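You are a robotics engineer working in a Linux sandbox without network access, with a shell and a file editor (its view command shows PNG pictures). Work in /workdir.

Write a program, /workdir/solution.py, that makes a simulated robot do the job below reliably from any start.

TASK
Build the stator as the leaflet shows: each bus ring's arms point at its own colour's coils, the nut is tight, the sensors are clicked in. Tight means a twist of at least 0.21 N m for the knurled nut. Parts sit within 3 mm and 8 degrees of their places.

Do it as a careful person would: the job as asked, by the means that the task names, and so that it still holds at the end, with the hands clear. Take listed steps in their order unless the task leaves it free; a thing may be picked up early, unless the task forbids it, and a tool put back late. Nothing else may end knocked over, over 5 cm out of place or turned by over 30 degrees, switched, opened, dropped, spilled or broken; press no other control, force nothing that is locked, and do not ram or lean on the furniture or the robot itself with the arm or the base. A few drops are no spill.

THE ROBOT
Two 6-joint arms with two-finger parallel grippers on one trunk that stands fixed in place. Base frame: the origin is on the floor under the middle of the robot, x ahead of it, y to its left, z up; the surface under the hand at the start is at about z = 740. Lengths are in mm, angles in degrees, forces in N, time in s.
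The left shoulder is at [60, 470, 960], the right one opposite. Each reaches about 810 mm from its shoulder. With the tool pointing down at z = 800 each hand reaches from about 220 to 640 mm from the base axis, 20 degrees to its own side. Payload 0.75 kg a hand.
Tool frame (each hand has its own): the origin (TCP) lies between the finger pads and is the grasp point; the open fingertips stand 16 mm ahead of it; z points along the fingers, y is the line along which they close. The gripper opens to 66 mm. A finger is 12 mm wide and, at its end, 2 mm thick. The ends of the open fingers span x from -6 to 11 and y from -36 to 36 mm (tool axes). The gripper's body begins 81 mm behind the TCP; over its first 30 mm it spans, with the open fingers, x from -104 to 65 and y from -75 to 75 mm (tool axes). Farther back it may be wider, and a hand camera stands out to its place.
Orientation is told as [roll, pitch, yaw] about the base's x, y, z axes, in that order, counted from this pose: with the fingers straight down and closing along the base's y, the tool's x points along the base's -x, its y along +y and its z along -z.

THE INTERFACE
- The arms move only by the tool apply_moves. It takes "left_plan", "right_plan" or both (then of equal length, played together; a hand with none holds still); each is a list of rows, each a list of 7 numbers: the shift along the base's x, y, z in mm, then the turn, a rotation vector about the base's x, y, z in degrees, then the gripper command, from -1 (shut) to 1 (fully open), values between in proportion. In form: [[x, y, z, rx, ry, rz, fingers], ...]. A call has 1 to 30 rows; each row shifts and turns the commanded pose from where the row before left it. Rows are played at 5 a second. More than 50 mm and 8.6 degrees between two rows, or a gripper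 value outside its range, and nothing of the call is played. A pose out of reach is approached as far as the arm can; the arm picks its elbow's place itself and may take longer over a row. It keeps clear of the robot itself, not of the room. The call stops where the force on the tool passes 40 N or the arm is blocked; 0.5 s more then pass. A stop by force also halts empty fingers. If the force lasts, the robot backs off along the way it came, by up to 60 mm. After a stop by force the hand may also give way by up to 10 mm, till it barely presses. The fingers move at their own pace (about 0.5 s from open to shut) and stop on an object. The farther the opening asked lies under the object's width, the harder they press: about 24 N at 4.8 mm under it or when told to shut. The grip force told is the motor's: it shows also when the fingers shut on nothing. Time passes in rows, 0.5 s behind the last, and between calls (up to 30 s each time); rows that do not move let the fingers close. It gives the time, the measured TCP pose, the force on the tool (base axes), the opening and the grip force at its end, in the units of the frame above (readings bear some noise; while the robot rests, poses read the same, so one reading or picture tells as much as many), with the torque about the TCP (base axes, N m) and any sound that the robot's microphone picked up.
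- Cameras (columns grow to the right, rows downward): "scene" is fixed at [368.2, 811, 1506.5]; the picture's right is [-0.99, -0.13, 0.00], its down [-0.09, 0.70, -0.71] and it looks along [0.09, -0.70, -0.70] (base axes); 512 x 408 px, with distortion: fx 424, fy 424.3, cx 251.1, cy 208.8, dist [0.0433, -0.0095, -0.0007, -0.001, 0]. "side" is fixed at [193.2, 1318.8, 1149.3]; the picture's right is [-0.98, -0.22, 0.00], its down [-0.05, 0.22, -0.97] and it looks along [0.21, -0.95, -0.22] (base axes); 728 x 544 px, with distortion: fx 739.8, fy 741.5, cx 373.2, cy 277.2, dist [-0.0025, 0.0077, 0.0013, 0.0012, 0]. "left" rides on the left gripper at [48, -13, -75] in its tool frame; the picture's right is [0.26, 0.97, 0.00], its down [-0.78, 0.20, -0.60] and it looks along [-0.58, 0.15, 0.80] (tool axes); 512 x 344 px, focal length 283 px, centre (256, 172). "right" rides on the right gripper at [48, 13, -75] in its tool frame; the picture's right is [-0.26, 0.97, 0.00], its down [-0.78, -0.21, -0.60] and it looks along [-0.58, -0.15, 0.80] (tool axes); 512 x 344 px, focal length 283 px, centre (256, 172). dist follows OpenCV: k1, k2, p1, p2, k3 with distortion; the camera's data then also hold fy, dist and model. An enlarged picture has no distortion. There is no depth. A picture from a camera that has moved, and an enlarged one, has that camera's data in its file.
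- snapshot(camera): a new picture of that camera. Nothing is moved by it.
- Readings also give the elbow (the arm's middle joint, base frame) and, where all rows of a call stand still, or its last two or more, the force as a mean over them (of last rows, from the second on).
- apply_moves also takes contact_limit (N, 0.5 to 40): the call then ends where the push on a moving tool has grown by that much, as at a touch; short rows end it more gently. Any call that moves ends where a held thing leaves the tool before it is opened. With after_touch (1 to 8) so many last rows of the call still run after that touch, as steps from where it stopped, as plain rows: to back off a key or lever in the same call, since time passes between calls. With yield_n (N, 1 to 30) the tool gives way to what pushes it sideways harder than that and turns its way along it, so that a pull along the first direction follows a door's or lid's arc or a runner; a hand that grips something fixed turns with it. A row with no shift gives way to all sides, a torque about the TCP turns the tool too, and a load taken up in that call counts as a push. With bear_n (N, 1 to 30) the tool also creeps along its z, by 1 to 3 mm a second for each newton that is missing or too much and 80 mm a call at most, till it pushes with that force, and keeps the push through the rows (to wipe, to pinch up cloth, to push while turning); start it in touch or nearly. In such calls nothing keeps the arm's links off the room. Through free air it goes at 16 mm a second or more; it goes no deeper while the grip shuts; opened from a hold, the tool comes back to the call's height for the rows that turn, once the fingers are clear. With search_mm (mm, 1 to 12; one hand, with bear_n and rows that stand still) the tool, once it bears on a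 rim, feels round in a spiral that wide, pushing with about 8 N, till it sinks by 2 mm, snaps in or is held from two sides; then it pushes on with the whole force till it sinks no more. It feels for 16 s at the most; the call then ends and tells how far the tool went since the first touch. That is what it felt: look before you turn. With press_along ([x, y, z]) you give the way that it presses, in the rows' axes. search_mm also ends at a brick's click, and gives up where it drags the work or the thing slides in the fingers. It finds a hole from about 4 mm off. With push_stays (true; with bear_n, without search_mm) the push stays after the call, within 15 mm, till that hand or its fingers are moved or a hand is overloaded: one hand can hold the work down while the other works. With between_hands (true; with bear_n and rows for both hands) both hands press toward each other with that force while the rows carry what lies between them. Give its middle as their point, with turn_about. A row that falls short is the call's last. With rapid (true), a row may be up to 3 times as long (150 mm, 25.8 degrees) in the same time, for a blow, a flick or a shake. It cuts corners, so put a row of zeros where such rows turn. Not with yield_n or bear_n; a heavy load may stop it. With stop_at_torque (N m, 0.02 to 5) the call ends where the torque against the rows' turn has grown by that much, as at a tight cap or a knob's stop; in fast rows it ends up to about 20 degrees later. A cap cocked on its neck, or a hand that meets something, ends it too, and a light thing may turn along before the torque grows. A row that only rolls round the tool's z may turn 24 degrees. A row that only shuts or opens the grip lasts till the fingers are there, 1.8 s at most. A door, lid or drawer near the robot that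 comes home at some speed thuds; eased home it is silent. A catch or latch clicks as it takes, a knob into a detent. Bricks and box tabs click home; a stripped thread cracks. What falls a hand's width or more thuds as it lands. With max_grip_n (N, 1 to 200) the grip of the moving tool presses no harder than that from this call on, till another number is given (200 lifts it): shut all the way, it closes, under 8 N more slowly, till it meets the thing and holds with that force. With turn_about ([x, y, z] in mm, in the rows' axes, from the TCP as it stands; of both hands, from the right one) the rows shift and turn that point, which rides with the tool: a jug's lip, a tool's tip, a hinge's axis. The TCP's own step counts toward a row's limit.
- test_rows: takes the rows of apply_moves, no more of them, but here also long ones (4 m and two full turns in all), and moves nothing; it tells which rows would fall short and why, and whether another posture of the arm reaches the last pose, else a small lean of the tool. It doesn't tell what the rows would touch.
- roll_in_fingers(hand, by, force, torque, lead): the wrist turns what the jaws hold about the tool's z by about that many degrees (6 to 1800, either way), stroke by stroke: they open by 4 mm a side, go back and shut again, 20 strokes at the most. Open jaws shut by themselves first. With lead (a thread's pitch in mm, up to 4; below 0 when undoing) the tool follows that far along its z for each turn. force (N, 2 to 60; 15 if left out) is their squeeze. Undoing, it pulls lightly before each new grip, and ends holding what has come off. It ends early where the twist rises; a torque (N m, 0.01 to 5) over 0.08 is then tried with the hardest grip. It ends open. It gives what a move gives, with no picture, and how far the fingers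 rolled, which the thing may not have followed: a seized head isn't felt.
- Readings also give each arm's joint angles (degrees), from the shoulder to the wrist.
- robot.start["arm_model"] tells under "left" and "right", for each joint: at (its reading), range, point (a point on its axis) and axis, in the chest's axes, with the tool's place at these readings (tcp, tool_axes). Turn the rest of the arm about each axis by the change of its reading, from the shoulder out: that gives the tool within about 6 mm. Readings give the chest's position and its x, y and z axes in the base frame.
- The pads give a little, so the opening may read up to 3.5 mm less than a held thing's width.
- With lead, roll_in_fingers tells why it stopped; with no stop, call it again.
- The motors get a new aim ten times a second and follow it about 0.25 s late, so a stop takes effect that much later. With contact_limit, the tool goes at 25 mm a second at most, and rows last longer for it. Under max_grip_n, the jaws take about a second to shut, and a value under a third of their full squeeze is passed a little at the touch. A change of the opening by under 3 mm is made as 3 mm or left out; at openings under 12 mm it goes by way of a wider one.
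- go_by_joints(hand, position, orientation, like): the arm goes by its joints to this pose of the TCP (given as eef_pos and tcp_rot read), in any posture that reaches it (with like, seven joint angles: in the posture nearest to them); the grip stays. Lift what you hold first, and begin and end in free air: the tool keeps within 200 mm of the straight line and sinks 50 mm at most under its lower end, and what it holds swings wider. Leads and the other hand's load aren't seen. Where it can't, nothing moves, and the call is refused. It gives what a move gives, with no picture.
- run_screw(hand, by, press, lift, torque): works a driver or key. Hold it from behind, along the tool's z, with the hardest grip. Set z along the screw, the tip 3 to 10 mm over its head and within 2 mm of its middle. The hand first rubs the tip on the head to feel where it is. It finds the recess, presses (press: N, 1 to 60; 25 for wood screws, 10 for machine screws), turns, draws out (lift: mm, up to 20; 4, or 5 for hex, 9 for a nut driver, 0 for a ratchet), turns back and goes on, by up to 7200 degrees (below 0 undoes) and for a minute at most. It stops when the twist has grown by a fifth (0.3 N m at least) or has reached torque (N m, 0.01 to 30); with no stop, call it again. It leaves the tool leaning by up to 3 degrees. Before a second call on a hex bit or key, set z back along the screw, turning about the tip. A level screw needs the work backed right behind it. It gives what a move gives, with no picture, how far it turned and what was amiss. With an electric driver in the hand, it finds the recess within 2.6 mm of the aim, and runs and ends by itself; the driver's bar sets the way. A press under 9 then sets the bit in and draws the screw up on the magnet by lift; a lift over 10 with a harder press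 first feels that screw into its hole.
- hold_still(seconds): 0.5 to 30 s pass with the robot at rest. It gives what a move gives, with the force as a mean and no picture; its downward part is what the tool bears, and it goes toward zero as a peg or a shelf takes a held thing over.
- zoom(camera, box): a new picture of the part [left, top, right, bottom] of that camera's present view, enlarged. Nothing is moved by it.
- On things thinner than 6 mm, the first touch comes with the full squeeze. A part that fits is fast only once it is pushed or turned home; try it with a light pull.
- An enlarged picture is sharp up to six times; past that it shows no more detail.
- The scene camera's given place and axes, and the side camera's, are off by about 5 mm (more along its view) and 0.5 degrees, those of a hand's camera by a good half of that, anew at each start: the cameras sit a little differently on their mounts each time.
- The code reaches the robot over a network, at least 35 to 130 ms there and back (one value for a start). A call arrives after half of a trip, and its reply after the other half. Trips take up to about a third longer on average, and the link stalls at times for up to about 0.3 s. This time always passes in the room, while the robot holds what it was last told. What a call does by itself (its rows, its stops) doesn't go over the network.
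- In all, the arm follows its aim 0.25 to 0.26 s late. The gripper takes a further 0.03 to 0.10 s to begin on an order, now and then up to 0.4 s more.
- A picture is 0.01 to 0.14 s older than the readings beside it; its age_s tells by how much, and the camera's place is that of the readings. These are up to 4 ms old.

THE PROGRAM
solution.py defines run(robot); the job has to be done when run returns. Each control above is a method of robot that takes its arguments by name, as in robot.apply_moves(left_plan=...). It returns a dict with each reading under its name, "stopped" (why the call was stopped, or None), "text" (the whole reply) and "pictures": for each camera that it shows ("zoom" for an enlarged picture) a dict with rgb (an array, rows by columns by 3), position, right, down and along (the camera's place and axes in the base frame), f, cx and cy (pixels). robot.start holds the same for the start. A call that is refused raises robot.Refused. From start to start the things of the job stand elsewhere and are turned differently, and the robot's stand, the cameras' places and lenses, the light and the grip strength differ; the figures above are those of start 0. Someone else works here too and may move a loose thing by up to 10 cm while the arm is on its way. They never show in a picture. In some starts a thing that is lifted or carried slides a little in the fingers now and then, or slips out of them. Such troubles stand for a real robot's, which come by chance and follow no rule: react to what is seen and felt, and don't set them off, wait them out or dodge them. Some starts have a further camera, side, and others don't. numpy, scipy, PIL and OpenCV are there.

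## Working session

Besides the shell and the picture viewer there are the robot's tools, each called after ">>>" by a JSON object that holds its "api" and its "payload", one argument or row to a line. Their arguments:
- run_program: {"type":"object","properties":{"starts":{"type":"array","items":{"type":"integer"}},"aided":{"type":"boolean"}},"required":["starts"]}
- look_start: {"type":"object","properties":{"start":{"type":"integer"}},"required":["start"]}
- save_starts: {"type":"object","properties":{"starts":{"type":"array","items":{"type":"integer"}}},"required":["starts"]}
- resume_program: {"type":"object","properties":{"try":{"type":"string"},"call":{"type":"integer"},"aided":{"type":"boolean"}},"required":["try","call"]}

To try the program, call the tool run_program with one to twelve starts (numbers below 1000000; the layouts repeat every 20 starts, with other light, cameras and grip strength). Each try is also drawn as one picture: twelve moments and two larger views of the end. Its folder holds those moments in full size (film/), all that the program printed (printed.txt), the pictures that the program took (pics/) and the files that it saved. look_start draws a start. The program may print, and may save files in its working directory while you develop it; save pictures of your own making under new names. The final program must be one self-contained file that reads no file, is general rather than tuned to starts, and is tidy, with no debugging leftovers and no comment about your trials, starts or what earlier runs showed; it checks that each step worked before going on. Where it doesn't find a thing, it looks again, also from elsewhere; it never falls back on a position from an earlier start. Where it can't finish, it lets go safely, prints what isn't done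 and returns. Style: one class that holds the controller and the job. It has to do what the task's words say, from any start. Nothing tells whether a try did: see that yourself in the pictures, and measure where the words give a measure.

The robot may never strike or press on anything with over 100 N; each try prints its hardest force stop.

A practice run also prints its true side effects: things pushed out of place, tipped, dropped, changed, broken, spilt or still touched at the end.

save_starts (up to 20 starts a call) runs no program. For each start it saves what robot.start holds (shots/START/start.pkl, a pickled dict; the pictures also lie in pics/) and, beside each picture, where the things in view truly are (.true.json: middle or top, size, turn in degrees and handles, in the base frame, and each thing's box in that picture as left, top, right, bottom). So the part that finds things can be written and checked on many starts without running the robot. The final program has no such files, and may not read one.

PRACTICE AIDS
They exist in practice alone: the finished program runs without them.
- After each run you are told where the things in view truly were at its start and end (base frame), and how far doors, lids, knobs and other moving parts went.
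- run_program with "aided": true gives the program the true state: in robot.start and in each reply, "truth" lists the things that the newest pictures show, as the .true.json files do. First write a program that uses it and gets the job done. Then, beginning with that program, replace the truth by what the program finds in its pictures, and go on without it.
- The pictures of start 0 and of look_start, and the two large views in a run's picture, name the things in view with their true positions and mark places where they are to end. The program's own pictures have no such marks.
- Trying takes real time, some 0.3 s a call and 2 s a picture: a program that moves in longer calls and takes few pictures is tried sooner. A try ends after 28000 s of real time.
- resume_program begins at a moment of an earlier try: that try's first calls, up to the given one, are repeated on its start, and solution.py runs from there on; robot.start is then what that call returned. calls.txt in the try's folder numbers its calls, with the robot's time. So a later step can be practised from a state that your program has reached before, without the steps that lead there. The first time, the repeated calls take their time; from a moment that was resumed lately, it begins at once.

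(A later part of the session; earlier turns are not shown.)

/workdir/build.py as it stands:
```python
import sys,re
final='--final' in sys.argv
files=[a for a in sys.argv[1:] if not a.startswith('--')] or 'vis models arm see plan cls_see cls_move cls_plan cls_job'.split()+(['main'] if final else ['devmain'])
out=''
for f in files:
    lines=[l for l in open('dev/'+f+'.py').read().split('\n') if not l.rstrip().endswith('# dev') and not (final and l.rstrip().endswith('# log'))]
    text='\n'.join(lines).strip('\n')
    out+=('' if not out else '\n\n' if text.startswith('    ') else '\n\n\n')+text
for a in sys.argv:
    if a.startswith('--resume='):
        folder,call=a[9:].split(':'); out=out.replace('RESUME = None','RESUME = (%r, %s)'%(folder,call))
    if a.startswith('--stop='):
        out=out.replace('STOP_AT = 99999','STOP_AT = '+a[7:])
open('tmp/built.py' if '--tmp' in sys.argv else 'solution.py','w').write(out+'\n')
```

```bash
cd /workdir; cat dev/cls_move.py dev/cls_plan.py dev/devmain.py
```

```text
    # ---- Moving

    def leads(self, hand, joints):
        return trailing(self.arms[hand], joints) + self.lead[hand]

    def holding_aim(self, hand):
        """The aims that keep the joints where they are."""
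        return self.joints[hand] + self.leads(hand, self.joints[hand]).mean(0)

    def go_to(self, hand, aim):
        """Sets the joints' aims outright, so that the commanded pose is known exactly."""
        target = forward(self.arms[hand], aim)
        turn = Rotation.from_matrix(target[:3, :3] @ DOWN).as_euler("xyz", degrees=True)
        try:
            self.take(self.robot.go_by_joints(hand=hand, position=target[:3, 3].tolist(), orientation=turn.tolist(),
                                              like=self.reply[hand + "_joint angles"]))
        except self.robot.Refused as refusal:
            self.note("refused", refusal)  # log
            self.command[hand], self.aim[hand] = self.read[hand], self.joints[hand]
        else:
            self.command[hand], self.aim[hand] = target, aim

    def play(self, hand, rows, **options):
        """Plays rows. A stop resets the commanded poses of both hands, so they are set anew before Trouble is raised."""
        for k in range(0, len(rows), 30):
            try:
                self.take(self.robot.apply_moves(**{hand + "_plan": rows[k:k + 30]}, **options))
                stop = self.reply["stopped"] or (self.lost_hold() and "the part has left the fingers")
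            except self.robot.Refused as refusal:
                stop = str(refusal)
            if stop:
                for each in (hand, HANDS[hand == "left"]):
                    self.go_to(each, self.holding_aim(each))
                raise Trouble(stop)

    def lost_hold(self):
        return self.held is not None and self.reply[self.held.hand + "_opening"] < 0.8 * NARROWEST[self.held.kind]

    def line(self, hand, start, end, step):
        """Joint angles that take the fingertips straight from one posture to another, easing out."""
        shares = np.linspace(0, 1, 9)
        tips = [self.tip(hand, start + share * (end - start)) for share in shares]
        turn = 8 * max(np.linalg.norm(row_between(a, b)[3:]) for a, b in zip(tips, tips[1:]))
        first, shift = tips[0][:3, 3], tips[-1][:3, 3] - tips[0][:3, 3]
        steps = np.ones(int(np.ceil(max(np.linalg.norm(shift) / step, turn / 7.5) + 0.6)))
        steps[-1] = 0.35
        path = []
        for share in np.cumsum(steps) / steps.sum():
            blend = start + share * (end - start)
            joints = self.joints_for(hand, pose(first + share * shift, self.tip(hand, blend)[:3, :3]))
            path.append(joints if limit_margins(joints).min() > 0 and np.abs(joints - blend).max() < 60 else blend)
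        return path

    def rows_to(self, hand, aim, force=(0, 0, 0)):
        self.aim[hand] = aim
        aim = aim + bending(self.arms[hand], aim, force)
        target = forward(self.arms[hand], aim.clip(JOINT_LOW - 4, JOINT_HIGH + 1))
        row, self.command[hand] = row_between(self.command[hand], target), target
        parts = int(np.ceil(max(np.linalg.norm(row[:3]) / 49.5, np.linalg.norm(row[3:]) / 8.5, 0.5)))
        return [[*map(float, row / parts), self.opening[hand] / 33 - 1]] * parts

    def follow(self, hand, path, force=(0, 0, 0)):
        """Plays a path of joint angles, leading each joint against sag and friction. Gives each joint's last step."""
        reached, run, rows = self.joints[hand], np.zeros(6), []
        for joints in path:
            change, (back, on) = joints - reached, self.leads(hand, joints)
            moving = np.abs(change) > 0.03
            run, reached = np.where(moving, change, run), np.where(moving, joints, reached)
            rows += self.rows_to(hand, np.where(moving, joints + np.where(change > 0, on, back), self.aim[hand]), force)
        self.play(hand, rows)
        return run

    def move(self, hand, *goals, via=(), step=44.0, learn=np.inf, force=(0, 0, 0)):
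        """Takes the fingertips through these poses, pushing with a force, and gives the miss as a shift and a turn.

        The joints' leads learn from the miss; one over learn counts as a touch instead."""
        path = [self.joints[hand], *via]
        for goal in goals:
            path += self.line(hand, path[-1], self.joints_for(hand, goal).clip(JOINT_LOW, JOINT_HIGH), step)
        run = self.follow(hand, path[1:], force)
        miss = row_between(goals[-1], self.tip(hand))
        self.note("move", hand, miss, self.aim[hand] - self.joints[hand], run, self.leads(hand, path[-1]), learn, len(path) - 1)  # log
        if np.linalg.norm(miss[:3]) < learn:
            lag = (path[-1] - self.joints[hand]).clip(-1, 1) * (run != 0) * (np.abs(run) < 2.5)
            lag[1:3] *= 1.0 if path[-1][2] > STRETCHED else 0.3
            self.lead[hand] = (self.lead[hand] + lag * np.where([run < 0, run > 0], 0.45, 0.2)).clip(-LEAD_LIMIT, LEAD_LIMIT)
        return miss

    def settle(self, hand, goal, within, tries):
        """Moves to a pose and corrects until the readings agree with it, asking less with each try."""
        for bound in within * (1 + 0.3 * np.arange(tries)):
            miss = self.move(hand, goal, step=15.0, learn=9.0)
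            if np.linalg.norm(miss[:2]) < bound and abs(miss[2]) < max(bound, 1.5) and np.abs(miss[3:]).max() < 1.2 * bound:
                break
        return miss

    def relax(self, hand):
        """Stops pushing, where the hand is."""
        self.play(hand, self.rows_to(hand, self.holding_aim(hand)))

    def roll(self, hand, angle, step, **options):
        """Turns the last joint alone to an angle."""
        by = angle - self.aim[hand][5]
        count = int(np.ceil(abs(by) / step + 1e-6))
        row = [0.0, 0.0, 0.0, *map(float, self.command[hand][:3, 2] * by / count), self.opening[hand] / 33 - 1]
        self.command[hand], self.aim[hand] = self.command[hand] @ flat(0, 0, 0, by), np.r_[self.aim[hand][:5], angle]
        self.play(hand, [row] * count, **options)

    def fingers(self, hand, opening):
        """Opens or shuts the fingers. A brief touch on the way, which reads as a lost hold, doesn't stop them."""
        self.opening[hand] = float(np.clip(opening, 0, 66))
        rows = [[0.0] * 6 + [self.opening[hand] / 33 - 1]]
        try:
            self.play(hand, rows)
        except Trouble:
            self.play(hand, rows)
        return self.reply[hand + "_opening"]

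    def travel(self, hand, goal, margin=12.0):
        """Goes to a pose, no higher over the things between than it has to. The other arm makes room first."""
        other = HANDS[hand == "left"]
        if not self.parked[other]:
            self.park(other)
        self.parked[hand] = False
        self.cross(hand, goal, margin)

    def cross(self, hand, goal, margin):
        start, heights = self.tip(hand), grown(self.heights(), 14)
        path = [self.joints[hand]] + self.line(hand, self.joints[hand], self.joints_for(hand, goal), 8.0)
        tips = np.array([self.tip(hand, joints) for joints in path])
        points = np.vstack([BODY, finger_points(self.opening[hand])])
        if self.held:
            points = np.vstack([points, carry(self.held.grip, CORNERS[self.held.kind])])
            open_mat = (grown(~self.bench, 40) == 0) & (heights < 27)
            ways = [low_way(tips, bow, heights, open_mat, points, margin) for bow in BOWS]
            for _, way in sorted(ways, key=lambda one: one[0]):
                joints = self.joints_for(hand, way)
                if limit_margins(joints).min() > 0.5 and np.abs(joints - path).max() < 60:
                    rise = self.line(hand, path[0], joints[0], CARRY_STEP) if way[0, 2, 3] > start[2, 3] + 1 else []
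                    return self.move(hand, goal, via=rise + evenly(way, joints), step=CARRY_STEP)
        lacking = margin - clearance(heights, tips[1:], points)
        height = (tips[1:, 2, 3] + lacking)[lacking > 0].max(initial=0)
        over = [raised(end, height - end[2, 3]) for end in (start, goal) if height > end[2, 3]]
        self.move(hand, *over, goal, step=CARRY_STEP if self.held else 44.0)

    def park(self, hand):
        self.parked[hand] = True
        self.cross(hand, tool_pose(PARK[hand], 0), 25.0)
    # ---- Planning

    def loose(self, kind=None, colour=None):
        return [thing for thing in self.things if thing.seat is None and thing.kind in ENTRIES
                and (kind is None or (thing.kind, thing.colour) == (kind, colour))]

    def heights(self, *without):
        heights = np.maximum(self.backdrop, PLATFORM)
        for thing in self.things:
            if thing is not self.held and thing not in without:
                raise_heights(heights, thing.kind, self.place_of(thing))
        return heights

    def strain(self, hand, tips):
        """How near to its limits an arm comes for these poses; infinite beyond them."""
        margins = limit_margins(self.joints_for(hand, tips))
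        cost = (np.maximum(1 - margins / SOFT_MARGIN, 0) ** 2).sum(-1)
        return np.where((margins < HARD_MARGIN).any(-1), np.inf, cost)

    def grasp_costs(self, grasps, places, heights):
        """How awkward each grasp is for each hand at each place, as [hand, place, grasp]."""
        fine, coarse = grown(heights, 4), grown(heights, 14)
        costs = np.full((2, len(places), len(grasps)), np.inf, np.float32)
        for index, grasp in enumerate(grasps):
            ups = places[:, 2, :3] @ grasp.pose[:3, :3]
            at = np.flatnonzero((ups[:, 2] < -0.45) & (np.abs(ups[:, 1]) < grasp.slant))
            if len(at):
                tips = places[at] @ grasp.pose
                strains = np.array([np.maximum(self.strain(hand, tips), self.strain(hand, tips @ LOOK_BACK)) for hand in HANDS])
                reached = np.isfinite(strains).any(0)
                at, strains, tips = at[reached], strains[:, reached], tips[reached]
                fingers = finger_points(grasp.opening)
                body = np.minimum(clearance(coarse, tips, BODY), clearance(coarse, tips @ LOOK_BACK, BODY))
                cost = grasp.cost + 1.5 * (1 + tips[:, 2, 2]) + 0.5 * (clearance(coarse, tips, fingers) < 0)
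                brush = np.maximum(0.3 - clearance(fine, tips, fingers), 0)
                cost += np.maximum(20 - body, 0) / 40 + np.minimum(4 * brush, 2) + brush / 2
                costs[:, at, index] = np.where((body > 4) & (brush < 3.5), cost + strains, np.inf)
        return costs

    def seat_options(self, thing, seat):
        period = max(PERIODS[thing.kind], 30)
        return [seat @ flat(0, 0, 0, yaw) for yaw in range(0, 360, period)]

    def seat_costs(self, thing, seats):
        """How awkward it is for the left hand to bring a part to each seat with each grasp, as [seat, grasp]."""
        grasps, places = GRASPS[thing.kind], self.place_of(self.stator) @ np.array(seats)
        costs, coarse = np.full((len(seats), len(grasps)), np.inf), grown(np.maximum(self.backdrop, PLATFORM), 14)
        for index, grasp in enumerate(grasps):
            if grasp.final:
                tips = places @ grasp.pose
                costs[:, index] = np.maximum(self.strain("left", tips), self.strain("left", raised(tips, 60)))
                costs[clearance(coarse, tips, BODY) < 4, index] = np.inf
                if thing.kind == "nut":
                    costs[:, index] += np.abs(self.joints_for("left", tips)[:, 5]) / 200
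        return costs

    def free_places(self, thing, heights):
        """Poses in which a part may be put down near its place or between the arms, and how cramped they are."""
        free = self.bench & (heights < 1)
        room = CELL * cv2.distanceTransform(free.astype(np.uint8), cv2.DIST_L2, 5)[::10, ::10] - RADII[thing.kind]
        away = np.linalg.norm(SPOTS - self.place_of(thing)[:2, 3], axis=2)
        sparse = np.indices(away.shape).sum(0) % 2 == 0
        usable = (room > 10) & ((self.ranges(SPOTS).max(0) < 690) | (sparse & (away < 260))) & (away > 15)
        rests = RESTS[thing.kind][:1 if self.place_of(thing)[2, 2] > 0.9 else 3]
        turned = [flat(0, 0, 0, yaw) @ rest for rest in rests
                  for yaw in range(0, max(PERIODS[thing.kind], 30) if rest[2, 2] > 0.9 else 360, 30)]
        places = np.array([pose((x, y, TABLE)) for x, y in SPOTS[usable]]).reshape(-1, 1, 4, 4) @ np.array(turned)
        cramped = np.maximum(35 - room[usable], 0) / 40 + away[usable] / 1500 + np.maximum(np.abs(SPOTS[usable, 0] - 460) - 150, 0) / 100
        return places.reshape(-1, 4, 4), np.repeat(cramped, len(turned))

    def route(self, thing, seats=None, keep_out=None, direct=False):
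        """The first hop on the cheapest way of a part to one of these seats, or else to a handier place.

        A part that the left hand can't take upright as it lies gets there by way of places on the bench."""
        grasps, heights = GRASPS[thing.kind], self.heights(thing)
        now = self.grasp_costs(grasps, self.place_of(thing)[None], heights)[:, 0] + thing.failures
        finish = np.full(now.shape, np.inf)
        hop = SimpleNamespace(cost=np.inf, thing=thing, hand="left", index=0, place=None, seat=None)
        if seats:
            options = [(seat, option) for seat in seats for option in self.seat_options(thing, seat)]
            at_seats = self.seat_costs(thing, [option for _, option in options])
            finish[0], hop.index = at_seats.min(0), np.argmin(now[0] + at_seats.min(0))
            hop.cost, hop.seat = now[0, hop.index] + finish[0, hop.index], options[np.argmin(at_seats[:, hop.index])]
        else:
            finish[0] = [0 if grasp.final else np.inf for grasp in grasps]
        places, cramped = self.free_places(thing, heights)
        if direct or hop.cost < DETOUR or not len(places) or not np.isfinite(now).any():
            return hop
        plain = np.array([grasp.plain for grasp in grasps])
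        useful = np.union1d(np.flatnonzero(plain), np.argsort(np.where(plain, np.inf, now.min(0)))[:16])
        costs, onward = self.grasp_costs([grasps[index] for index in useful], places, heights), finish[:, useful]
        for _ in range(4):
            ready = 1 + cramped + np.minimum((costs + onward[:, None]).min((0, 2)), np.inf if seats else 9)
            via = costs + ready[:, None]
            onward = np.minimum(onward, via.min(1))
        if keep_out is not None:
            via[:, grown(keep_out, RADII[thing.kind] + 10)[cells(places[:, :3, 3])] > 0] = np.inf
        totals = now[:, useful] + via.min(1)
        if totals.min() < hop.cost:
            side, best = np.unravel_index(np.argmin(totals), totals.shape)
            hop.cost, hop.hand, hop.index = totals.min(), HANDS[side], useful[best]
            hop.seat, hop.place = None, places[np.argmin(via[side, :, best])]
        return hop

    def shared_ground(self, spots, spare=0.0):
        """Which of these spots both hands can work on."""
        left, right = self.ranges(spots) - spare
        return (left < 580) & (right < 650) & (spots[..., 0] > BENCH_EDGE + 60 - spare)

    def stator_circles(self):
        return [(carry(self.place_of(self.stator), (x, y, 0))[:2], radius) for x, y, radius in STATOR_CIRCLES]

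    def overreach(self, shifts):
        """Were the stator shifted so: by how much a seat would lie out of easy reach, or room to hand parts over lack."""
        shoulder, (_, upper, fore, *_) = self.arms["left"]
        seats = carry(self.place_of(self.stator), [seat[:3, 3] for *_, seats in STEPS for seat in seats])
        beyond = np.linalg.norm(seats[:, None, :2] + shifts - shoulder[:2], axis=2).max(0) - 0.965 * (upper + fore)
        shared = SPOTS[self.shared_ground(SPOTS)][:, None]
        room = np.min([np.linalg.norm(shared - middle - shifts, axis=2) - radius for middle, radius in self.stator_circles()], 0)
        return np.maximum(beyond, 48 - room.max(0))

    def stator_way(self):
        """The handiest pull that brings the stator into reach, the parts in its way, and the ground it sweeps."""
        taken = [yaw_of(thing.seat) for thing in self.things if thing.kind == "coil" and thing.seat is not None]
        teeth = [angle for angle in range(15, 360, 30) if all(abs(wrap(angle - other)) > 40 for other in taken)]
        if not teeth:
            raise Trouble("the stator stands out of reach")
        pulls = np.array([*product(teeth, range(20, 400, 10))])
        shifts = pulls[:, 1:] * np.array(headings(*pulls[:, 0] + yaw_of(self.place_of(self.stator))))[:, :2]
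        beyond = self.overreach(shifts)
        pulls, shifts = (one[beyond <= max(-12, beyond.min())] for one in (pulls, shifts))
        circles = self.stator_circles()
        things = [thing for thing in self.things if thing.seat is None and thing is not self.stator]
        middles = np.array([self.place_of(thing)[:2, 3] for thing in things]).reshape(-1, 2)
        gaps = np.min([to_segments(middles, middle, shifts) - radius for middle, radius in circles], 0)
        hits = gaps - np.array([RADII[thing.kind] for thing in things]).reshape(-1, 1) < 8
        room = CELL * cv2.distanceTransform(self.bench.astype(np.uint8), cv2.DIST_L2, 5)
        overhang = np.max([radius - room[cells(middle + shifts)] for middle, radius in circles], 0).clip(0)
        weights = np.array([100 if thing.kind in ENTRIES else 5000 for thing in things])
        best = np.argmin(np.linalg.norm(shifts, axis=1) + weights @ hits + 20 * overhang - 0.3 * shifts[:, 1])
        swept = np.any([to_segments(MAP_POINTS.reshape(-1, 2), middle, shifts[[best]]) < radius + 5
                        for middle, radius in circles], 0)
        return pulls[best], [thing for thing, hit in zip(things, hits[:, best]) if hit], swept.reshape(MAP_SIZE)
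import pickle, time, traceback
np.set_printoptions(precision=1, suppress=True, linewidth=200)


def name(t):
    return f"{t.colour or ''} {t.kind}#{(t.number - 48) // 3}".strip()


class Dev(StatorBuilder):
    pics = 0
    calls = 2
    def picture(self, hand):
        view = super().picture(hand)
        self.pics += 1
        view["n"] = self.pics
        return view

    def note(self, what, *a):
        L = self.__dict__.setdefault("log", [])
        t = "%6.1f" % self.reply["clock"]
        if what == "view":
            v = a[0]
            L.append(dict(what=what, n=v["n"], hand=v["hand"], camera=self.camera(v), opening=v["opening"], mount=self.mounts[v["hand"]], mat=self.mats[v["hand"]],
                          things=[(x.kind, x.colour, self.place_of(x), x in v["seen"], x.seat is not None, x is self.held) for x in self.things]))
            print(t, "  view", v["n"], v["hand"], "tip", self.tip(v["hand"], v["joints"])[:3, 3], "seen", len(v["seen"]), "missing", self.missing())
        elif what == "move":
            L.append(dict(what=what, t=self.reply["clock"], hand=a[0], miss=a[1], seen=a[2], run=a[3], lead=a[4], learn=a[5], rows=a[6], q=self.joints[a[0]], force=self.reply[a[0] + "_ft_force"], torque=self.reply[a[0] + "_torque"], command=inverse(self.arms[a[0]], self.command[a[0]])))
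        elif what == "sight":
            v, x, fit, change, chi = a
            L.append(dict(what=what, n=v["n"], kind=x.kind, number=x.number, match=fit["match"], count=fit["count"], change=change, chi=chi, range=np.linalg.norm(fit["pose"][:3, 3])))
            if np.linalg.norm(fit["pose"][:3, 3]) < (230 if x.kind == "stator" else 165):
                print(t, "    sight", v["n"], name(x), "%.2f" % fit["match"], fit["count"], change, "%.0f" % chi)
        elif what == "discover":
            v, spot, found = a
            if max(f[1] for f in found) > 0.3 or found[-1][4] is None:
                print(t, "    discover", v["n"], spot[:2].round(), *["%s %s %.2f%s" % (f[0], f[2], f[1], "" if f[4] is not None else " tumbled %s up %s" % (f[3][:3, 3].round(), f[3][2, :3])) for f in found])
        elif what in ("grip", "seated"):
            print(t, "   ", what, a[0]["n"], name(a[1]), "%.2f" % a[2]["match"], a[2]["count"], a[3], *["%.2f" % x for x in a[4:]])
        elif what == "stator":
            print(t, "    stator", a[0]["n"], "%.2f" % a[1]["match"], a[2])
        elif what == "pocket":
            print(t, "    pocket", a[0]["n"], a[1], "%.2f" % a[2], {k: round(float(x), 2) for k, x in a[3].items() if x > 0.05})
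        elif what == "mount":
            print(t, "    mount", a[0], [(round(m, 2), s.round(1).tolist()) for m, s in a[1]])
        elif what == "hop":
            h = a[0]; tip = self.place_of(h.thing) @ GRASPS[h.thing.kind][h.index].pose
            print(t, "HOP", name(h.thing), self.place_of(h.thing)[:3, 3].round(), h.hand, "cost %.2f" % h.cost, "grasp", h.index, GRASPS[h.thing.kind][h.index].width, GRASPS[h.thing.kind][h.index].opening, "tilt %.0f" % np.degrees(np.arccos(-tip[2, 2].clip(-1, 1))),
                  "->", ("seat", h.seat[0][:3, 3].round()) if h.seat else None if h.place is None else (h.place[:3, 3].round(), "up %.1f" % h.place[2, 2]))
        else:
            print(t, "  " + what.upper() if what == "trouble" else "    " + what, *[name(x) if isinstance(x, SimpleNamespace) else [name(y) for y in x] if what == "way" and isinstance(x, list) else round(x, 1) if isinstance(x, float) else x for x in a])

    def take(self, reply):
        super().take(reply)
        extra = {k: v for k, v in reply.items() if v and not k.startswith(("left", "right", "chest", "text", "pictures", "clock", "stopped", "stops so", "arm_model", "truth"))}
        if extra:
            print("%6.1f" % reply["clock"], "  EXTRA", str(extra)[:200])

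    def advance(self, *a):
        keep = {k: v for k, v in self.__dict__.items() if k not in ("robot", "reply", "log", "moments") + MAPS}
        self.moments[self.robot.calls] = pickle.dumps(keep)
        print("%6.1f" % self.reply["clock"], "call", self.robot.calls)
        if self.robot.calls > STOP_AT:
            raise SystemExit
        return super().advance(*a)

    def survey(self):
        if not RESUME:
            return super().survey()

    def dump(self):
        steps = [seat for *_, seats in STEPS for seat in seats]
        pickle.dump(dict(log=self.log, moments=self.moments, maps={k: getattr(self, k).astype(np.float16 if "votes" in k else getattr(self, k).dtype) for k in MAPS}), open("log.pkl", "wb"))


MAPS = ("mat_votes", "pale_votes", "bench", "backdrop")
RESUME = None
STOP_AT = 99999


class Counting:
    def __init__(self, robot):
        self.inner, self.calls = robot, 0

    def __getattr__(self, name):
        thing = getattr(self.inner, name)
        if name in ("start", "Refused"):
            return thing
        def call(**options):
            self.calls += 1
            return thing(**options)
        return call


def revive(folder, call):
    D = pickle.load(open("/workdir/runs/" + folder + "/log.pkl", "rb"))
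    B = Dev.__new__(Dev)
    B.sounds, B.refuted, B.chance, B.misses = "", [], np.random.default_rng(0), 0
    B.__dict__.update(pickle.loads(D["moments"][call]))
    B.__dict__.update({k: v.astype(float) if "votes" in k else v for k, v in D["maps"].items()})
    seats = [seat for *_, seats in STEPS for seat in seats]
    for thing in B.things:
        for k, v in dict(tumbled=False, match=0.7, drives=0, doubtful=False).items():
            thing.__dict__.setdefault(k, v)
        if np.ndim(thing.failures) and len(thing.failures) != len(GRASPS[thing.kind]):
            thing.failures = 0.0
        if thing.seat is not None:
            thing.seat = next((seat for seat in seats if np.allclose(seat, thing.seat)), thing.seat)
        if np.allclose(thing.rest, POCKET):
            thing.rest = POCKET
    return B


def run(robot):
    import sys, io
    real, sys.stdout = sys.stdout, io.StringIO()
    try:
        go(robot)
    finally:
        text, sys.stdout = sys.stdout.getvalue(), real
        open("out.txt", "w").write(text)
        lines = text.split("\n")
        print("\n".join([l[:110] for l in lines if "TROUBLE" in l][:4] + [l[:200] for l in lines[-6:] if not l[:6].strip()[:1].isdigit()]))


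def go(robot):
    if RESUME:
        B = revive(*RESUME)
        B.robot = Counting(robot)
        B.robot.calls = RESUME[1]
        B.take(robot.start)
    else:
        B = Dev(Counting(robot))
    B.log, B.moments = [], {}
    try:
        B.build()
    except SystemExit:
        pass
    except BaseException:
        print(traceback.format_exc())
    finally:
        B.dump()
    print("END seated", sum(t.seat is not None for t in B.things), "pics", B.pics, "cpu %.0f" % time.process_time())
```

```bash
cd /workdir; cat dev/cls_job.py
```

```text
    # ---- Handling parts

    def pick(self, hop):
        """Takes a part as planned. Tells whether it did; it doesn't where a close look changes the plan."""
        thing, hand, grasp = hop.thing, hop.hand, GRASPS[hop.thing.kind][hop.index]
        planned, thing.match = self.place_of(thing), 0.0
        self.opening[hand] = grasp.opening
        self.travel(hand, planned @ grasp.pose @ LOOK_BACK)
        view = self.look(hand)
        if thing in self.things and thing.match < SURE_MATCH:
            self.discover(view, [thing.kind], self.middle_of(thing), fallen=True)
        if thing not in self.things or not thing.match:
            self.refuted.append(planned[:2, 3])
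            self.look_again(thing, planned)
            return False
        change = offset(planned, self.place_of(thing))
        if np.linalg.norm(change[:3]) > 12 or np.linalg.norm(change[3:]) > 12:
            return False
        goal = self.place_of(thing) @ grasp.pose
        if np.linalg.norm(row_between(self.tip(hand), goal @ LOOK_BACK)[:3]) > 5:
            self.move(hand, goal @ pose((0, 0, -35)))
        thing.failures = thing.failures + 1.0 * (np.arange(len(GRASPS[thing.kind])) == hop.index)
        self.grip(hand, thing, hop.index)
        self.move(hand, raised(self.tip(hand), 25), step=20.0)
        return True

    def look_again(self, thing, place):
        """Forgets where a part was thought to lie, and seeks it."""
        if thing in self.things:
            self.things.remove(thing)
        if (thing.kind, thing.colour) in self.missing():
            self.search(place[:2, 3])

    def grip(self, hand, thing, index):
        """Brings the open fingers round a part, a little deeper after a miss, and shuts them."""
        grasp = GRASPS[thing.kind][index]
        goal = self.place_of(thing) @ grasp.pose
        if np.abs(self.settle(hand, raised(goal, -2 * min(self.misses, 2)), 1.5, 5)[:3]).max() > 4.5:
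            raise Trouble("the fingers did not get round the part")
        self.relax(hand)
        width = self.fingers(hand, 0)
        self.note("shut", hand, thing, grasp.width, width, offset(goal, self.tip(hand)))  # log
        if not NARROWEST[thing.kind] < width < grasp.width + 3:
            self.misses += 1
            raise Trouble("the grip missed")
        slide = offset(goal, self.tip(hand))[:3] * [1, 0, 1]
        thing.hand, thing.index, thing.grip, thing.failures = hand, index, inv(grasp.pose @ pose(slide)), 0.0
        self.held, self.misses = thing, 0

    def let_go(self, spare):
        """Opens the fingers by this much and gives the place of the part that they held."""
        thing, hand = self.held, self.held.hand
        self.relax(hand)
        place, self.held = self.place_of(thing), None
        self.fingers(hand, self.reply[hand + "_opening"] + spare)
        return place

    def setting_costs(self, places, drop):
        """How awkward it is to let go of the held part, as it really sits in the fingers, so far over these places."""
        grasp = SimpleNamespace(pose=inv(self.held.grip), opening=self.reply[self.held.hand + "_opening"] + 14, cost=0, slant=0.4)
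        return self.grasp_costs([grasp], raised(places, drop), self.heights())[HANDS.index(self.held.hand), :, 0]

    def put_down(self, place, drop=5):
        """Lowers the held part until the bench takes it, and lets go."""
        thing, hand = self.held, self.held.hand
        self.travel(hand, raised(place, 25) @ inv(thing.grip))
        seen = thing in self.look(hand)["seen"]
        if clearance(grown(self.heights(), 3), place[None], CORNERS[thing.kind])[0] < -2:
            raise Trouble("the place is taken")
        if not np.isfinite(self.setting_costs(place[None], drop)[0]):
            raise Trouble("the part has shifted in the fingers")
        self.settle(hand, raised(place, drop) @ inv(thing.grip), 3.0, 2)
        for depth in (1, 5):
            miss = self.move(hand, raised(place, -depth) @ inv(thing.grip), step=4.0, learn=0, force=(0, 0, -3))
            self.note("down", thing, depth, miss)  # log
            if miss[2] > -0.5:
                break
        if miss[2] - depth > drop + 4:
            raise Trouble("the part does not get down to the bench")
        thing.goal, rest = None, max(RESTS[thing.kind], key=lambda rest: rest[2, :3] @ place[2, :3])
        self.set_place(thing, self.let_go(14), rest, 3.0)
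        self.move(hand, self.tip(hand) @ LOOK_BACK, step=20.0)
        if not seen or miss[2] - depth > 5 or GRASPS[thing.kind][thing.index].rough:
            self.look_again(thing, place)

    def put_aside(self):
        """Puts the held part down on the nearest free place."""
        places, cramped = self.free_places(self.held, self.heights())
        for drop in (5, 12):
            costs = self.setting_costs(places, drop - 3) + cramped
            if np.isfinite(costs).any():
                return self.put_down(places[np.argmin(costs)], drop)
        raise Trouble("there is no room to put the part down")

    def over_seat(self, seat, height):
        """The fingertips' pose that holds the part over its seat, its foot at this height of the stator."""
        return self.place_of(self.stator) @ raised(seat, height - seat[2, 3]) @ inv(self.held.grip)

    def foot_height(self):
        return (inv(self.place_of(self.stator)) @ self.place_of(self.held))[2, 3]

    def press(self, seat, height, push, radius=0.0):
        """Pushes the held part down to a height, circling its seat's axis to shake it in. Gives its foot's height."""
        ways = [flat(x, y, 0, 3 * x * y / radius ** 2) for x, y in ngon(radius, 8)] if radius else []
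        goals = [self.over_seat(seat @ way, height) for way in ways + [UPRIGHT]]
        miss = self.move(self.held.hand, *goals, step=6.0, learn=0, force=(0, 0, -push))
        self.note("press", height, push, radius, self.foot_height() - height, miss, self.reply["left_ft_force"])  # log
        return self.foot_height()

    def engage(self, seat):
        """Brings the held part onto the tooth or post, or into the socket, that leads to its seat."""
        thing, hand, entry = self.held, self.held.hand, ENTRIES[self.held.kind]
        self.travel(hand, self.over_seat(seat, (STUD_TOP if thing.kind == "ring" else entry) + 14), 10.0)
        if thing.kind == "ring":
            self.look(hand)
            self.settle(hand, self.over_seat(seat, STUD_TOP + 5), 2.5, 2)
            self.move(hand, self.over_seat(seat, entry + 10), step=10.0, learn=4.0)
        for _ in range(4):
            seen = self.look(hand)["seen"]
            if thing not in seen or self.stator not in seen:
                raise Trouble("the part or the stator is not seen")
            miss = self.settle(hand, self.over_seat(seat, entry + 3.5), 1.0, 4)
            self.note("aligned", thing, miss)  # log
            if any(self.press(seat, entry - 3, 5, radius) < entry - 4.2 for radius in (0, 1.5, 2.5, 3.5)):
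                return
            self.move(hand, self.over_seat(seat, entry + 9), step=8.0, learn=0)
        raise Trouble(f"the {thing.kind} does not go on")

    def rise_over(self, view, thing, seat):
        """How far over its seat a view shows a part; None where it isn't there."""
        stator = inv(self.camera(view)) @ self.place_of(self.stator)
        blockers = moved(stator, self.shape_of(self.stator))[1][12:] if thing.kind in ("coil", "sensor") else ()
        fits = [fit_edges(view, SHAPES[thing.kind], stator @ raised(seat, rise), [0.5, 0.5, 3, 0.7, 0.7, 2], SHARP, blockers)
                for rise in np.arange(0, ENTRIES[thing.kind] - seat[2, 3] + 4, 3)]
        fit = marked(view, thing.kind, max(fits, key=lambda one: one["match"] + 0.05 * (one is fits[0])))
        change, (_, inside, _, _) = offset(stator @ seat, fit["pose"]), appearance(view, thing.kind, fit["pose"])
        filled = sum(inside[colour] for colour in ([thing.colour] if thing.colour else LOOKS[thing.kind][0]))
        self.note("seated", view, thing, fit, change, filled)  # log
        if (fit["match"] > GOOD_MATCH[thing.kind] and filled > 0.35 * FILL[thing.kind]
                and np.hypot(*change[:2]) < 3 and np.abs(change[3:]).max() < 8):
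            return change[2]

    def twist(self, hand):
        return -float(self.read[hand][:3, 2] @ self.reply[hand + "_torque"])

    def turn_nut(self, hand, near_home):
        """Makes one stroke with the wrist, feeling for the twist near the end of the thread. Tells if it is tight."""
        if not near_home:
            self.roll(hand, STROKE, 8.5, stop_at_torque=0.25)
            return False
        twists, width = [0.0] * 3, self.reply[hand + "_opening"]
        for angle in np.arange(self.aim[hand][5] + 10, STROKE, 10):
            self.roll(hand, angle, 5.0)
            self.note("twist", self.joints[hand][5], round(self.twist(hand) * 100), self.reply[hand + "_opening"], self.foot_height())  # log
            if self.reply[hand + "_opening"] < width - 0.6:
                self.held.drives += 1
                return np.mean(twists[-3:]) > TIGHT - min(0.02 + 0.01 * self.held.drives, 0.06)
            twists.append(self.twist(hand))
            if np.mean(twists[-3:]) > TIGHT:
                return True
        return False

    def holds_fast(self, seat):
        """Tries the held part with a light pull."""
        low = self.press(seat, seat[2, 3], 0)
        return self.press(seat, low, -3) < low + 1.5

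    def drive_home(self, seat):
        """Takes the held part as far toward its seat as one grip does. Tells whether it is fast there."""
        kind, hand, floor = self.held.kind, self.held.hand, seat[2, 3]
        if kind == "nut":
            rise = self.foot_height() - floor
            for push, radius in ((4, 0), (5, 1.5), (7, 2.5)) if rise > THREAD - 0.7 else ():
                if self.press(seat, floor + THREAD, push, radius) < floor + THREAD + 2:
                    break
            return self.turn_nut(hand, rise < 2.8 or self.held.drives > 0)
        if kind == "sensor":
            self.sounds = ""
            for push in (3, 8, 13, 18, 22):
                self.press(seat, floor - 2, push)
                if "snap" in self.sounds:
                    return True
            self.held.drives += 1
            return self.held.drives > 1 and self.holds_fast(seat)
        for push, radius in ((4, 0), (5, 0), (7, 0), (8, 1.5), (12, 2)):
            if self.press(seat, max(floor, self.foot_height() - 11), push, radius) < floor + 1.5:
                break
        return True

    def push_home(self):
        """Drives the held part on, lets go of it and looks how far it has got."""
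        thing, hand, (_, option) = self.held, self.held.hand, self.held.goal
        try:
            thing.fast = self.drive_home(option)
        except Trouble as trouble:
            self.note("stopped", trouble)  # log
            thing.fast, thing.drives = False, thing.drives + 1
        rise = self.foot_height() - option[2, 3]
        self.let_go(12 if thing.kind == "nut" else 7)
        thing.seat = raised(option, rise)
        self.move(hand, raised(self.tip(hand), 35), step=20.0)
        if thing.kind == "nut" and not thing.fast:
            self.roll(hand, -STROKE, 23.0)
        self.review(thing)

    def review(self, thing):
        """Looks how far a part has got on its way to its seat."""
        seat, option = thing.goal
        self.things = [other for other in self.things if other is not thing]
        view = self.look("left")
        rise = self.rise_over(view, thing, option) if self.stator in view["seen"] else None
        if rise is None:
            self.discover(view, [thing.kind], carry(self.place_of(self.stator) @ option, MIDDLES[thing.kind]), fallen=True)
            raise Trouble(f"the {thing.kind} is not seen on its seat")
        self.things.append(thing)
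        thing.seat = raised(option, rise)
        if thing.fast and rise < (3.2 if thing.kind == "nut" else 2.4):
            thing.seat, thing.goal = seat, None

    def insert(self, seat, option):
        self.held.goal, self.held.drives = (seat, option), 0
        self.engage(option)
        self.push_home()

    def retake(self, thing):
        """Grips a part anew that is on its way to its seat, and drives it on."""
        hand, grasp = "left", GRASPS[thing.kind][thing.index]
        if thing.kind == "nut":
            thing.seat = thing.seat @ flat(0, 0, 0, yaw_of(inv(self.place_of(thing)) @ self.tip(hand) @ inv(grasp.pose)))
        self.opening[hand] = grasp.width + (11 if thing.kind == "nut" else 7)
        above = raised(self.place_of(thing) @ grasp.pose, 18)
        if np.linalg.norm(row_between(self.tip(hand), above)[:3]) > 30:
            self.travel(hand, raised(above, 20))
            self.look(hand)
        self.move(hand, above, step=20.0)
        self.grip(hand, thing, thing.index)
        thing.seat = None
        self.push_home()

    def slide_stator(self, angle, distance):
        """Draws the stator over the mat by a tooth, as far as swinging the hand upright takes it."""
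        hand, tooth, tilts = "left", flat(0, 0, 0, angle) @ pose((67, 0, 38)), np.arange(-4, 46, 0.25)
        grasps = np.array([[tooth @ pose(turn=(0, tilt, 0)) @ tool_pose((0, 0, -9), yaw) for tilt in tilts]
                           for yaw in (0, 180)])
        tips = self.place_of(self.stator) @ grasps
        costs = self.strain(hand, tips) + self.strain(hand, tips @ LOOK_BACK) - self.joints_for(hand, tips)[..., 2] / 15
        costs[clearance(grown(self.heights(), 14), tips.reshape(-1, 4, 4), BODY).reshape(2, -1) < 8] = np.inf
        if not np.isfinite(costs.min()):
            raise Trouble("the stator is out of reach")
        side, first = np.unravel_index(np.argmin(costs), costs.shape)
        self.opening[hand] = 32.0
        self.travel(hand, tips[side, first] @ LOOK_BACK)
        self.see_stator()
        start = self.place_of(self.stator)
        tips, way = start @ grasps[side, :first + 1], (start @ tooth)[:3, 0]
        self.settle(hand, tips[-1] @ pose((0, 0, -22)), 1.5, 3)
        miss = self.settle(hand, tips[-1], 2.0, 2)
        self.note("tooth", tilts[first], side, miss, self.joints[hand])  # log
        if np.linalg.norm(miss[:3]) > 5 or not 20 < self.fingers(hand, 0) < 29:
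            raise Trouble("the grip on the stator missed")
        goals = []
        for run in np.arange(15, distance + 22, 15):
            options = pose(run * way) @ tips
            elbows = np.abs(self.joints_for(hand, options)[:, 2] - self.joints[hand][2] + run / 20)
            best = np.argmin(np.where(np.isfinite(self.strain(hand, options)), elbows, np.inf))
            if elbows[best] > 2 and goals:
                break
            goals.append(options[best])
        try:
            miss = self.move(hand, *goals, step=6.0, learn=0, force=15 * way + [0, 0, 3])
            self.note("drag", len(goals), miss, self.reply["left_ft_force"], self.reply["left_opening"], self.joints[hand])  # log
        finally:
            self.relax(hand)
            shift = (self.tip(hand) @ pose((0, 0, -9)) - start @ tooth)[:3, 3]
            self.set_place(self.stator, pose(shift) @ start, UPRIGHT, 5.0)
            self.fingers(hand, 32)
            self.move(hand, self.tip(hand) @ LOOK_BACK, step=20.0)
        self.see_stator()

    def see_stator(self):
        if self.stator not in self.look("left")["seen"]:
            raise Trouble("the stator is not seen")

    # ---- The job

    def next_hop(self, kind, colour, seats):
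        """The next hop of a part toward one of these seats, or else of another that is in its way."""
        parts = self.loose(kind, colour)
        parts.sort(key=lambda part: np.linalg.norm((self.place_of(part) - self.place_of(self.stator))[:2, 3]))
        hop = cheapest(self.route(part, seats, direct=True) for part in parts)
        for part in parts:
            if hop.cost > (DETOUR if hop.seat else 3 * DETOUR):
                hop = cheapest([hop, self.route(part, seats)])
        if np.isfinite(hop.cost):
            return hop
        near = np.linalg.norm(MAP_POINTS - self.place_of(hop.thing)[:2, 3], axis=2) < 120
        needed = near | self.shared_ground(MAP_POINTS, 35)
        others = [thing for thing in self.loose() if thing not in parts and needed[cells(self.place_of(thing)[:2, 3])]]
        return cheapest([hop] + [self.route(thing, keep_out=needed) for thing in others])

    def clearing_hop(self, in_the_way, swept):
        """The next hop that clears the stator's way, if possible not onto the ground between the arms."""
        hop = cheapest(self.route(thing, keep_out=swept | self.shared_ground(MAP_POINTS, 35)) for thing in in_the_way)
        return hop if np.isfinite(hop.cost) else cheapest(self.route(thing, keep_out=swept) for thing in in_the_way)

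    def advance(self, kind, colour, seats):
        """Does the next thing that it takes to fill one of these seats."""
        if self.held:
            return self.put_aside()
        for thing in self.things:
            if thing.goal:
                return self.retake(thing)
        if not self.stator or not self.loose(kind, colour):
            self.search(self.tip(self.working_hand())[:2, 3])
            if not self.stator or not self.loose(kind, colour):
                raise Trouble(f"no {kind if self.stator else 'stator'} is found")
        for thing in self.loose(kind, colour):
            if thing.doubtful:
                return self.inspect(thing)
        begun = any(thing.seat is not None for thing in self.things)
        if self.overreach(np.zeros((1, 2)))[0] > (12 if begun else 0):
            pull, in_the_way, swept = self.stator_way()
            self.note("way", pull, in_the_way)  # log
            if not in_the_way:
                return self.slide_stator(*pull)
            hop = self.clearing_hop(in_the_way, swept)
        else:
            hop = self.next_hop(kind, colour, seats)
        self.note("hop", hop)  # log
        if not np.isfinite(hop.cost):
            self.inspect(hop.thing)
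            raise Trouble(f"there is no way to take the {hop.thing.kind}")
        if self.pick(hop):
            self.insert(*hop.seat) if hop.seat else self.put_down(hop.place)

    def working_hand(self):
        return HANDS[self.parked["left"]]

    def recover(self):
        """Backs the working hand off, and looks round it. A part lost right over its seat may have landed on it."""
        hand, lost = self.working_hand(), self.held if self.lost_hold() else None
        if lost:
            self.held = None
            self.things.remove(lost)
        if not self.held:
            self.fingers(hand, max(self.opening[hand], self.reply[hand + "_opening"] + 8))
        self.move(hand, raised(self.tip(hand), 45), step=20.0)
        if lost and lost.goal and np.linalg.norm((self.tip(hand) - self.place_of(self.stator) @ lost.goal[0])[:2, 3]) < 20:
            with suppress(Trouble):
                lost.fast = False
                return self.review(lost)
        if not self.held:
            self.search(self.tip(hand)[:2, 3])

    def open_seats(self, seats):
        return [seat for seat in seats if not any(thing.seat is seat for thing in self.things)]

    def fill_one(self, kind, colour, seats):
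        """Works until one of these seats is filled. Tells whether it got there."""
        troubles = 0
        for _ in range(30):
            try:
                self.advance(kind, colour, seats)
            except Trouble as trouble:
                self.note("trouble", trouble)  # log
                troubles += 1
                with suppress(Trouble):
                    self.recover()
            if len(self.open_seats(seats)) < len(seats):
                return True
            if troubles > 6:
                break
        return False

    def assemble(self):
        """Goes through the leaflet's steps, as far as they can be done."""
        self.survey()
        for kind, colour, seats in STEPS:
            while self.open_seats(seats):
                if not self.fill_one(kind, colour, self.open_seats(seats)):
                    return

    def withdraw(self):
        """Sets down whatever is still held, and takes both hands clear."""
        hand = self.working_hand()
        with suppress(Trouble):
            if self.held:
                self.put_aside()
        with suppress(Trouble):
            if self.held:
                below = clearance(self.heights(), self.place_of(self.held)[None], CORNERS[self.held.kind])[0]
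                self.move(hand, raised(self.tip(hand), 2 - below), step=8.0, learn=0)
        self.held = None
        for hand in (hand, HANDS[hand == "left"]):
            with suppress(Trouble):
                self.fingers(hand, self.reply[hand + "_opening"] + 8)
                self.park(hand)

    def build(self):
        with suppress(Trouble):
            self.assemble()
        self.withdraw()
        undone = [f"{len(self.open_seats(seats))} x {colour or ''} {kind}".replace("  ", " ")
                  for kind, colour, seats in STEPS if self.open_seats(seats)]
        print("Not fitted: " + ", ".join(undone) if undone else "The stator is built.")
```

```bash
cd /workdir; python3 build.py; cp -r dev tmp/dev_031; python3 - <<'E'
import glob,re
for f in sorted(glob.glob('runs/030_*/out.txt')):
    L=[l.split() for l in open(f) if ' twist ' in l]
    print(f.split('/')[1],[l[3] for l in L[-8:]],[l[4] for l in L[-3:]])
E
ls runs | tail -3; cat runs/030_start77/printed.txt | tail -20
```

```text
030_start47 ['15', '19', '25', '31', '30', '30', '32', '38'] ['30.8', '30.8', '30.8']
030_start51 ['24', '22', '23', '25', '20', '33', '33', '36'] ['30.6', '30.6', '30.6']
030_start66 ['19', '33', '40', '16', '33', '38', '13', '45'] ['30.4', '30.7', '30.7']
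030_start67 ['19', '32', '25', '35', '20', '35', '27', '32'] ['30.4', '30.7', '30.7']
030_start68 ['14', '20', '22', '24', '27', '27', '38', '53'] ['30.6', '30.6', '30.6']
030_start69 ['13', '22', '14', '23', '19', '26', '31', '38'] ['30.6', '30.6', '30.6']
030_start72 ['18', '20', '24', '19', '25', '25', '31', '42'] ['30.6', '30.6', '30.6']
030_start73 ['20', '26', '23', '19', '23', '31', '33', '38'] ['30.4', '30.4', '30.4']
030_start75 ['23', '24', '21', '25', '29', '34', '21', '40'] ['30.6', '30.3', '30.6']
030_start76 ['20', '26', '27', '26', '32', '32', '27', '47'] ['30.7', '30.6', '30.5']
030_start77 ['19', '14', '17', '25', '26', '32', '31', '33'] ['30.6', '30.6', '30.8']
030_start78 [] []
030_start76
030_start77
030_start78
The stator is built.
END seated 20 pics 106 cpu 180
```

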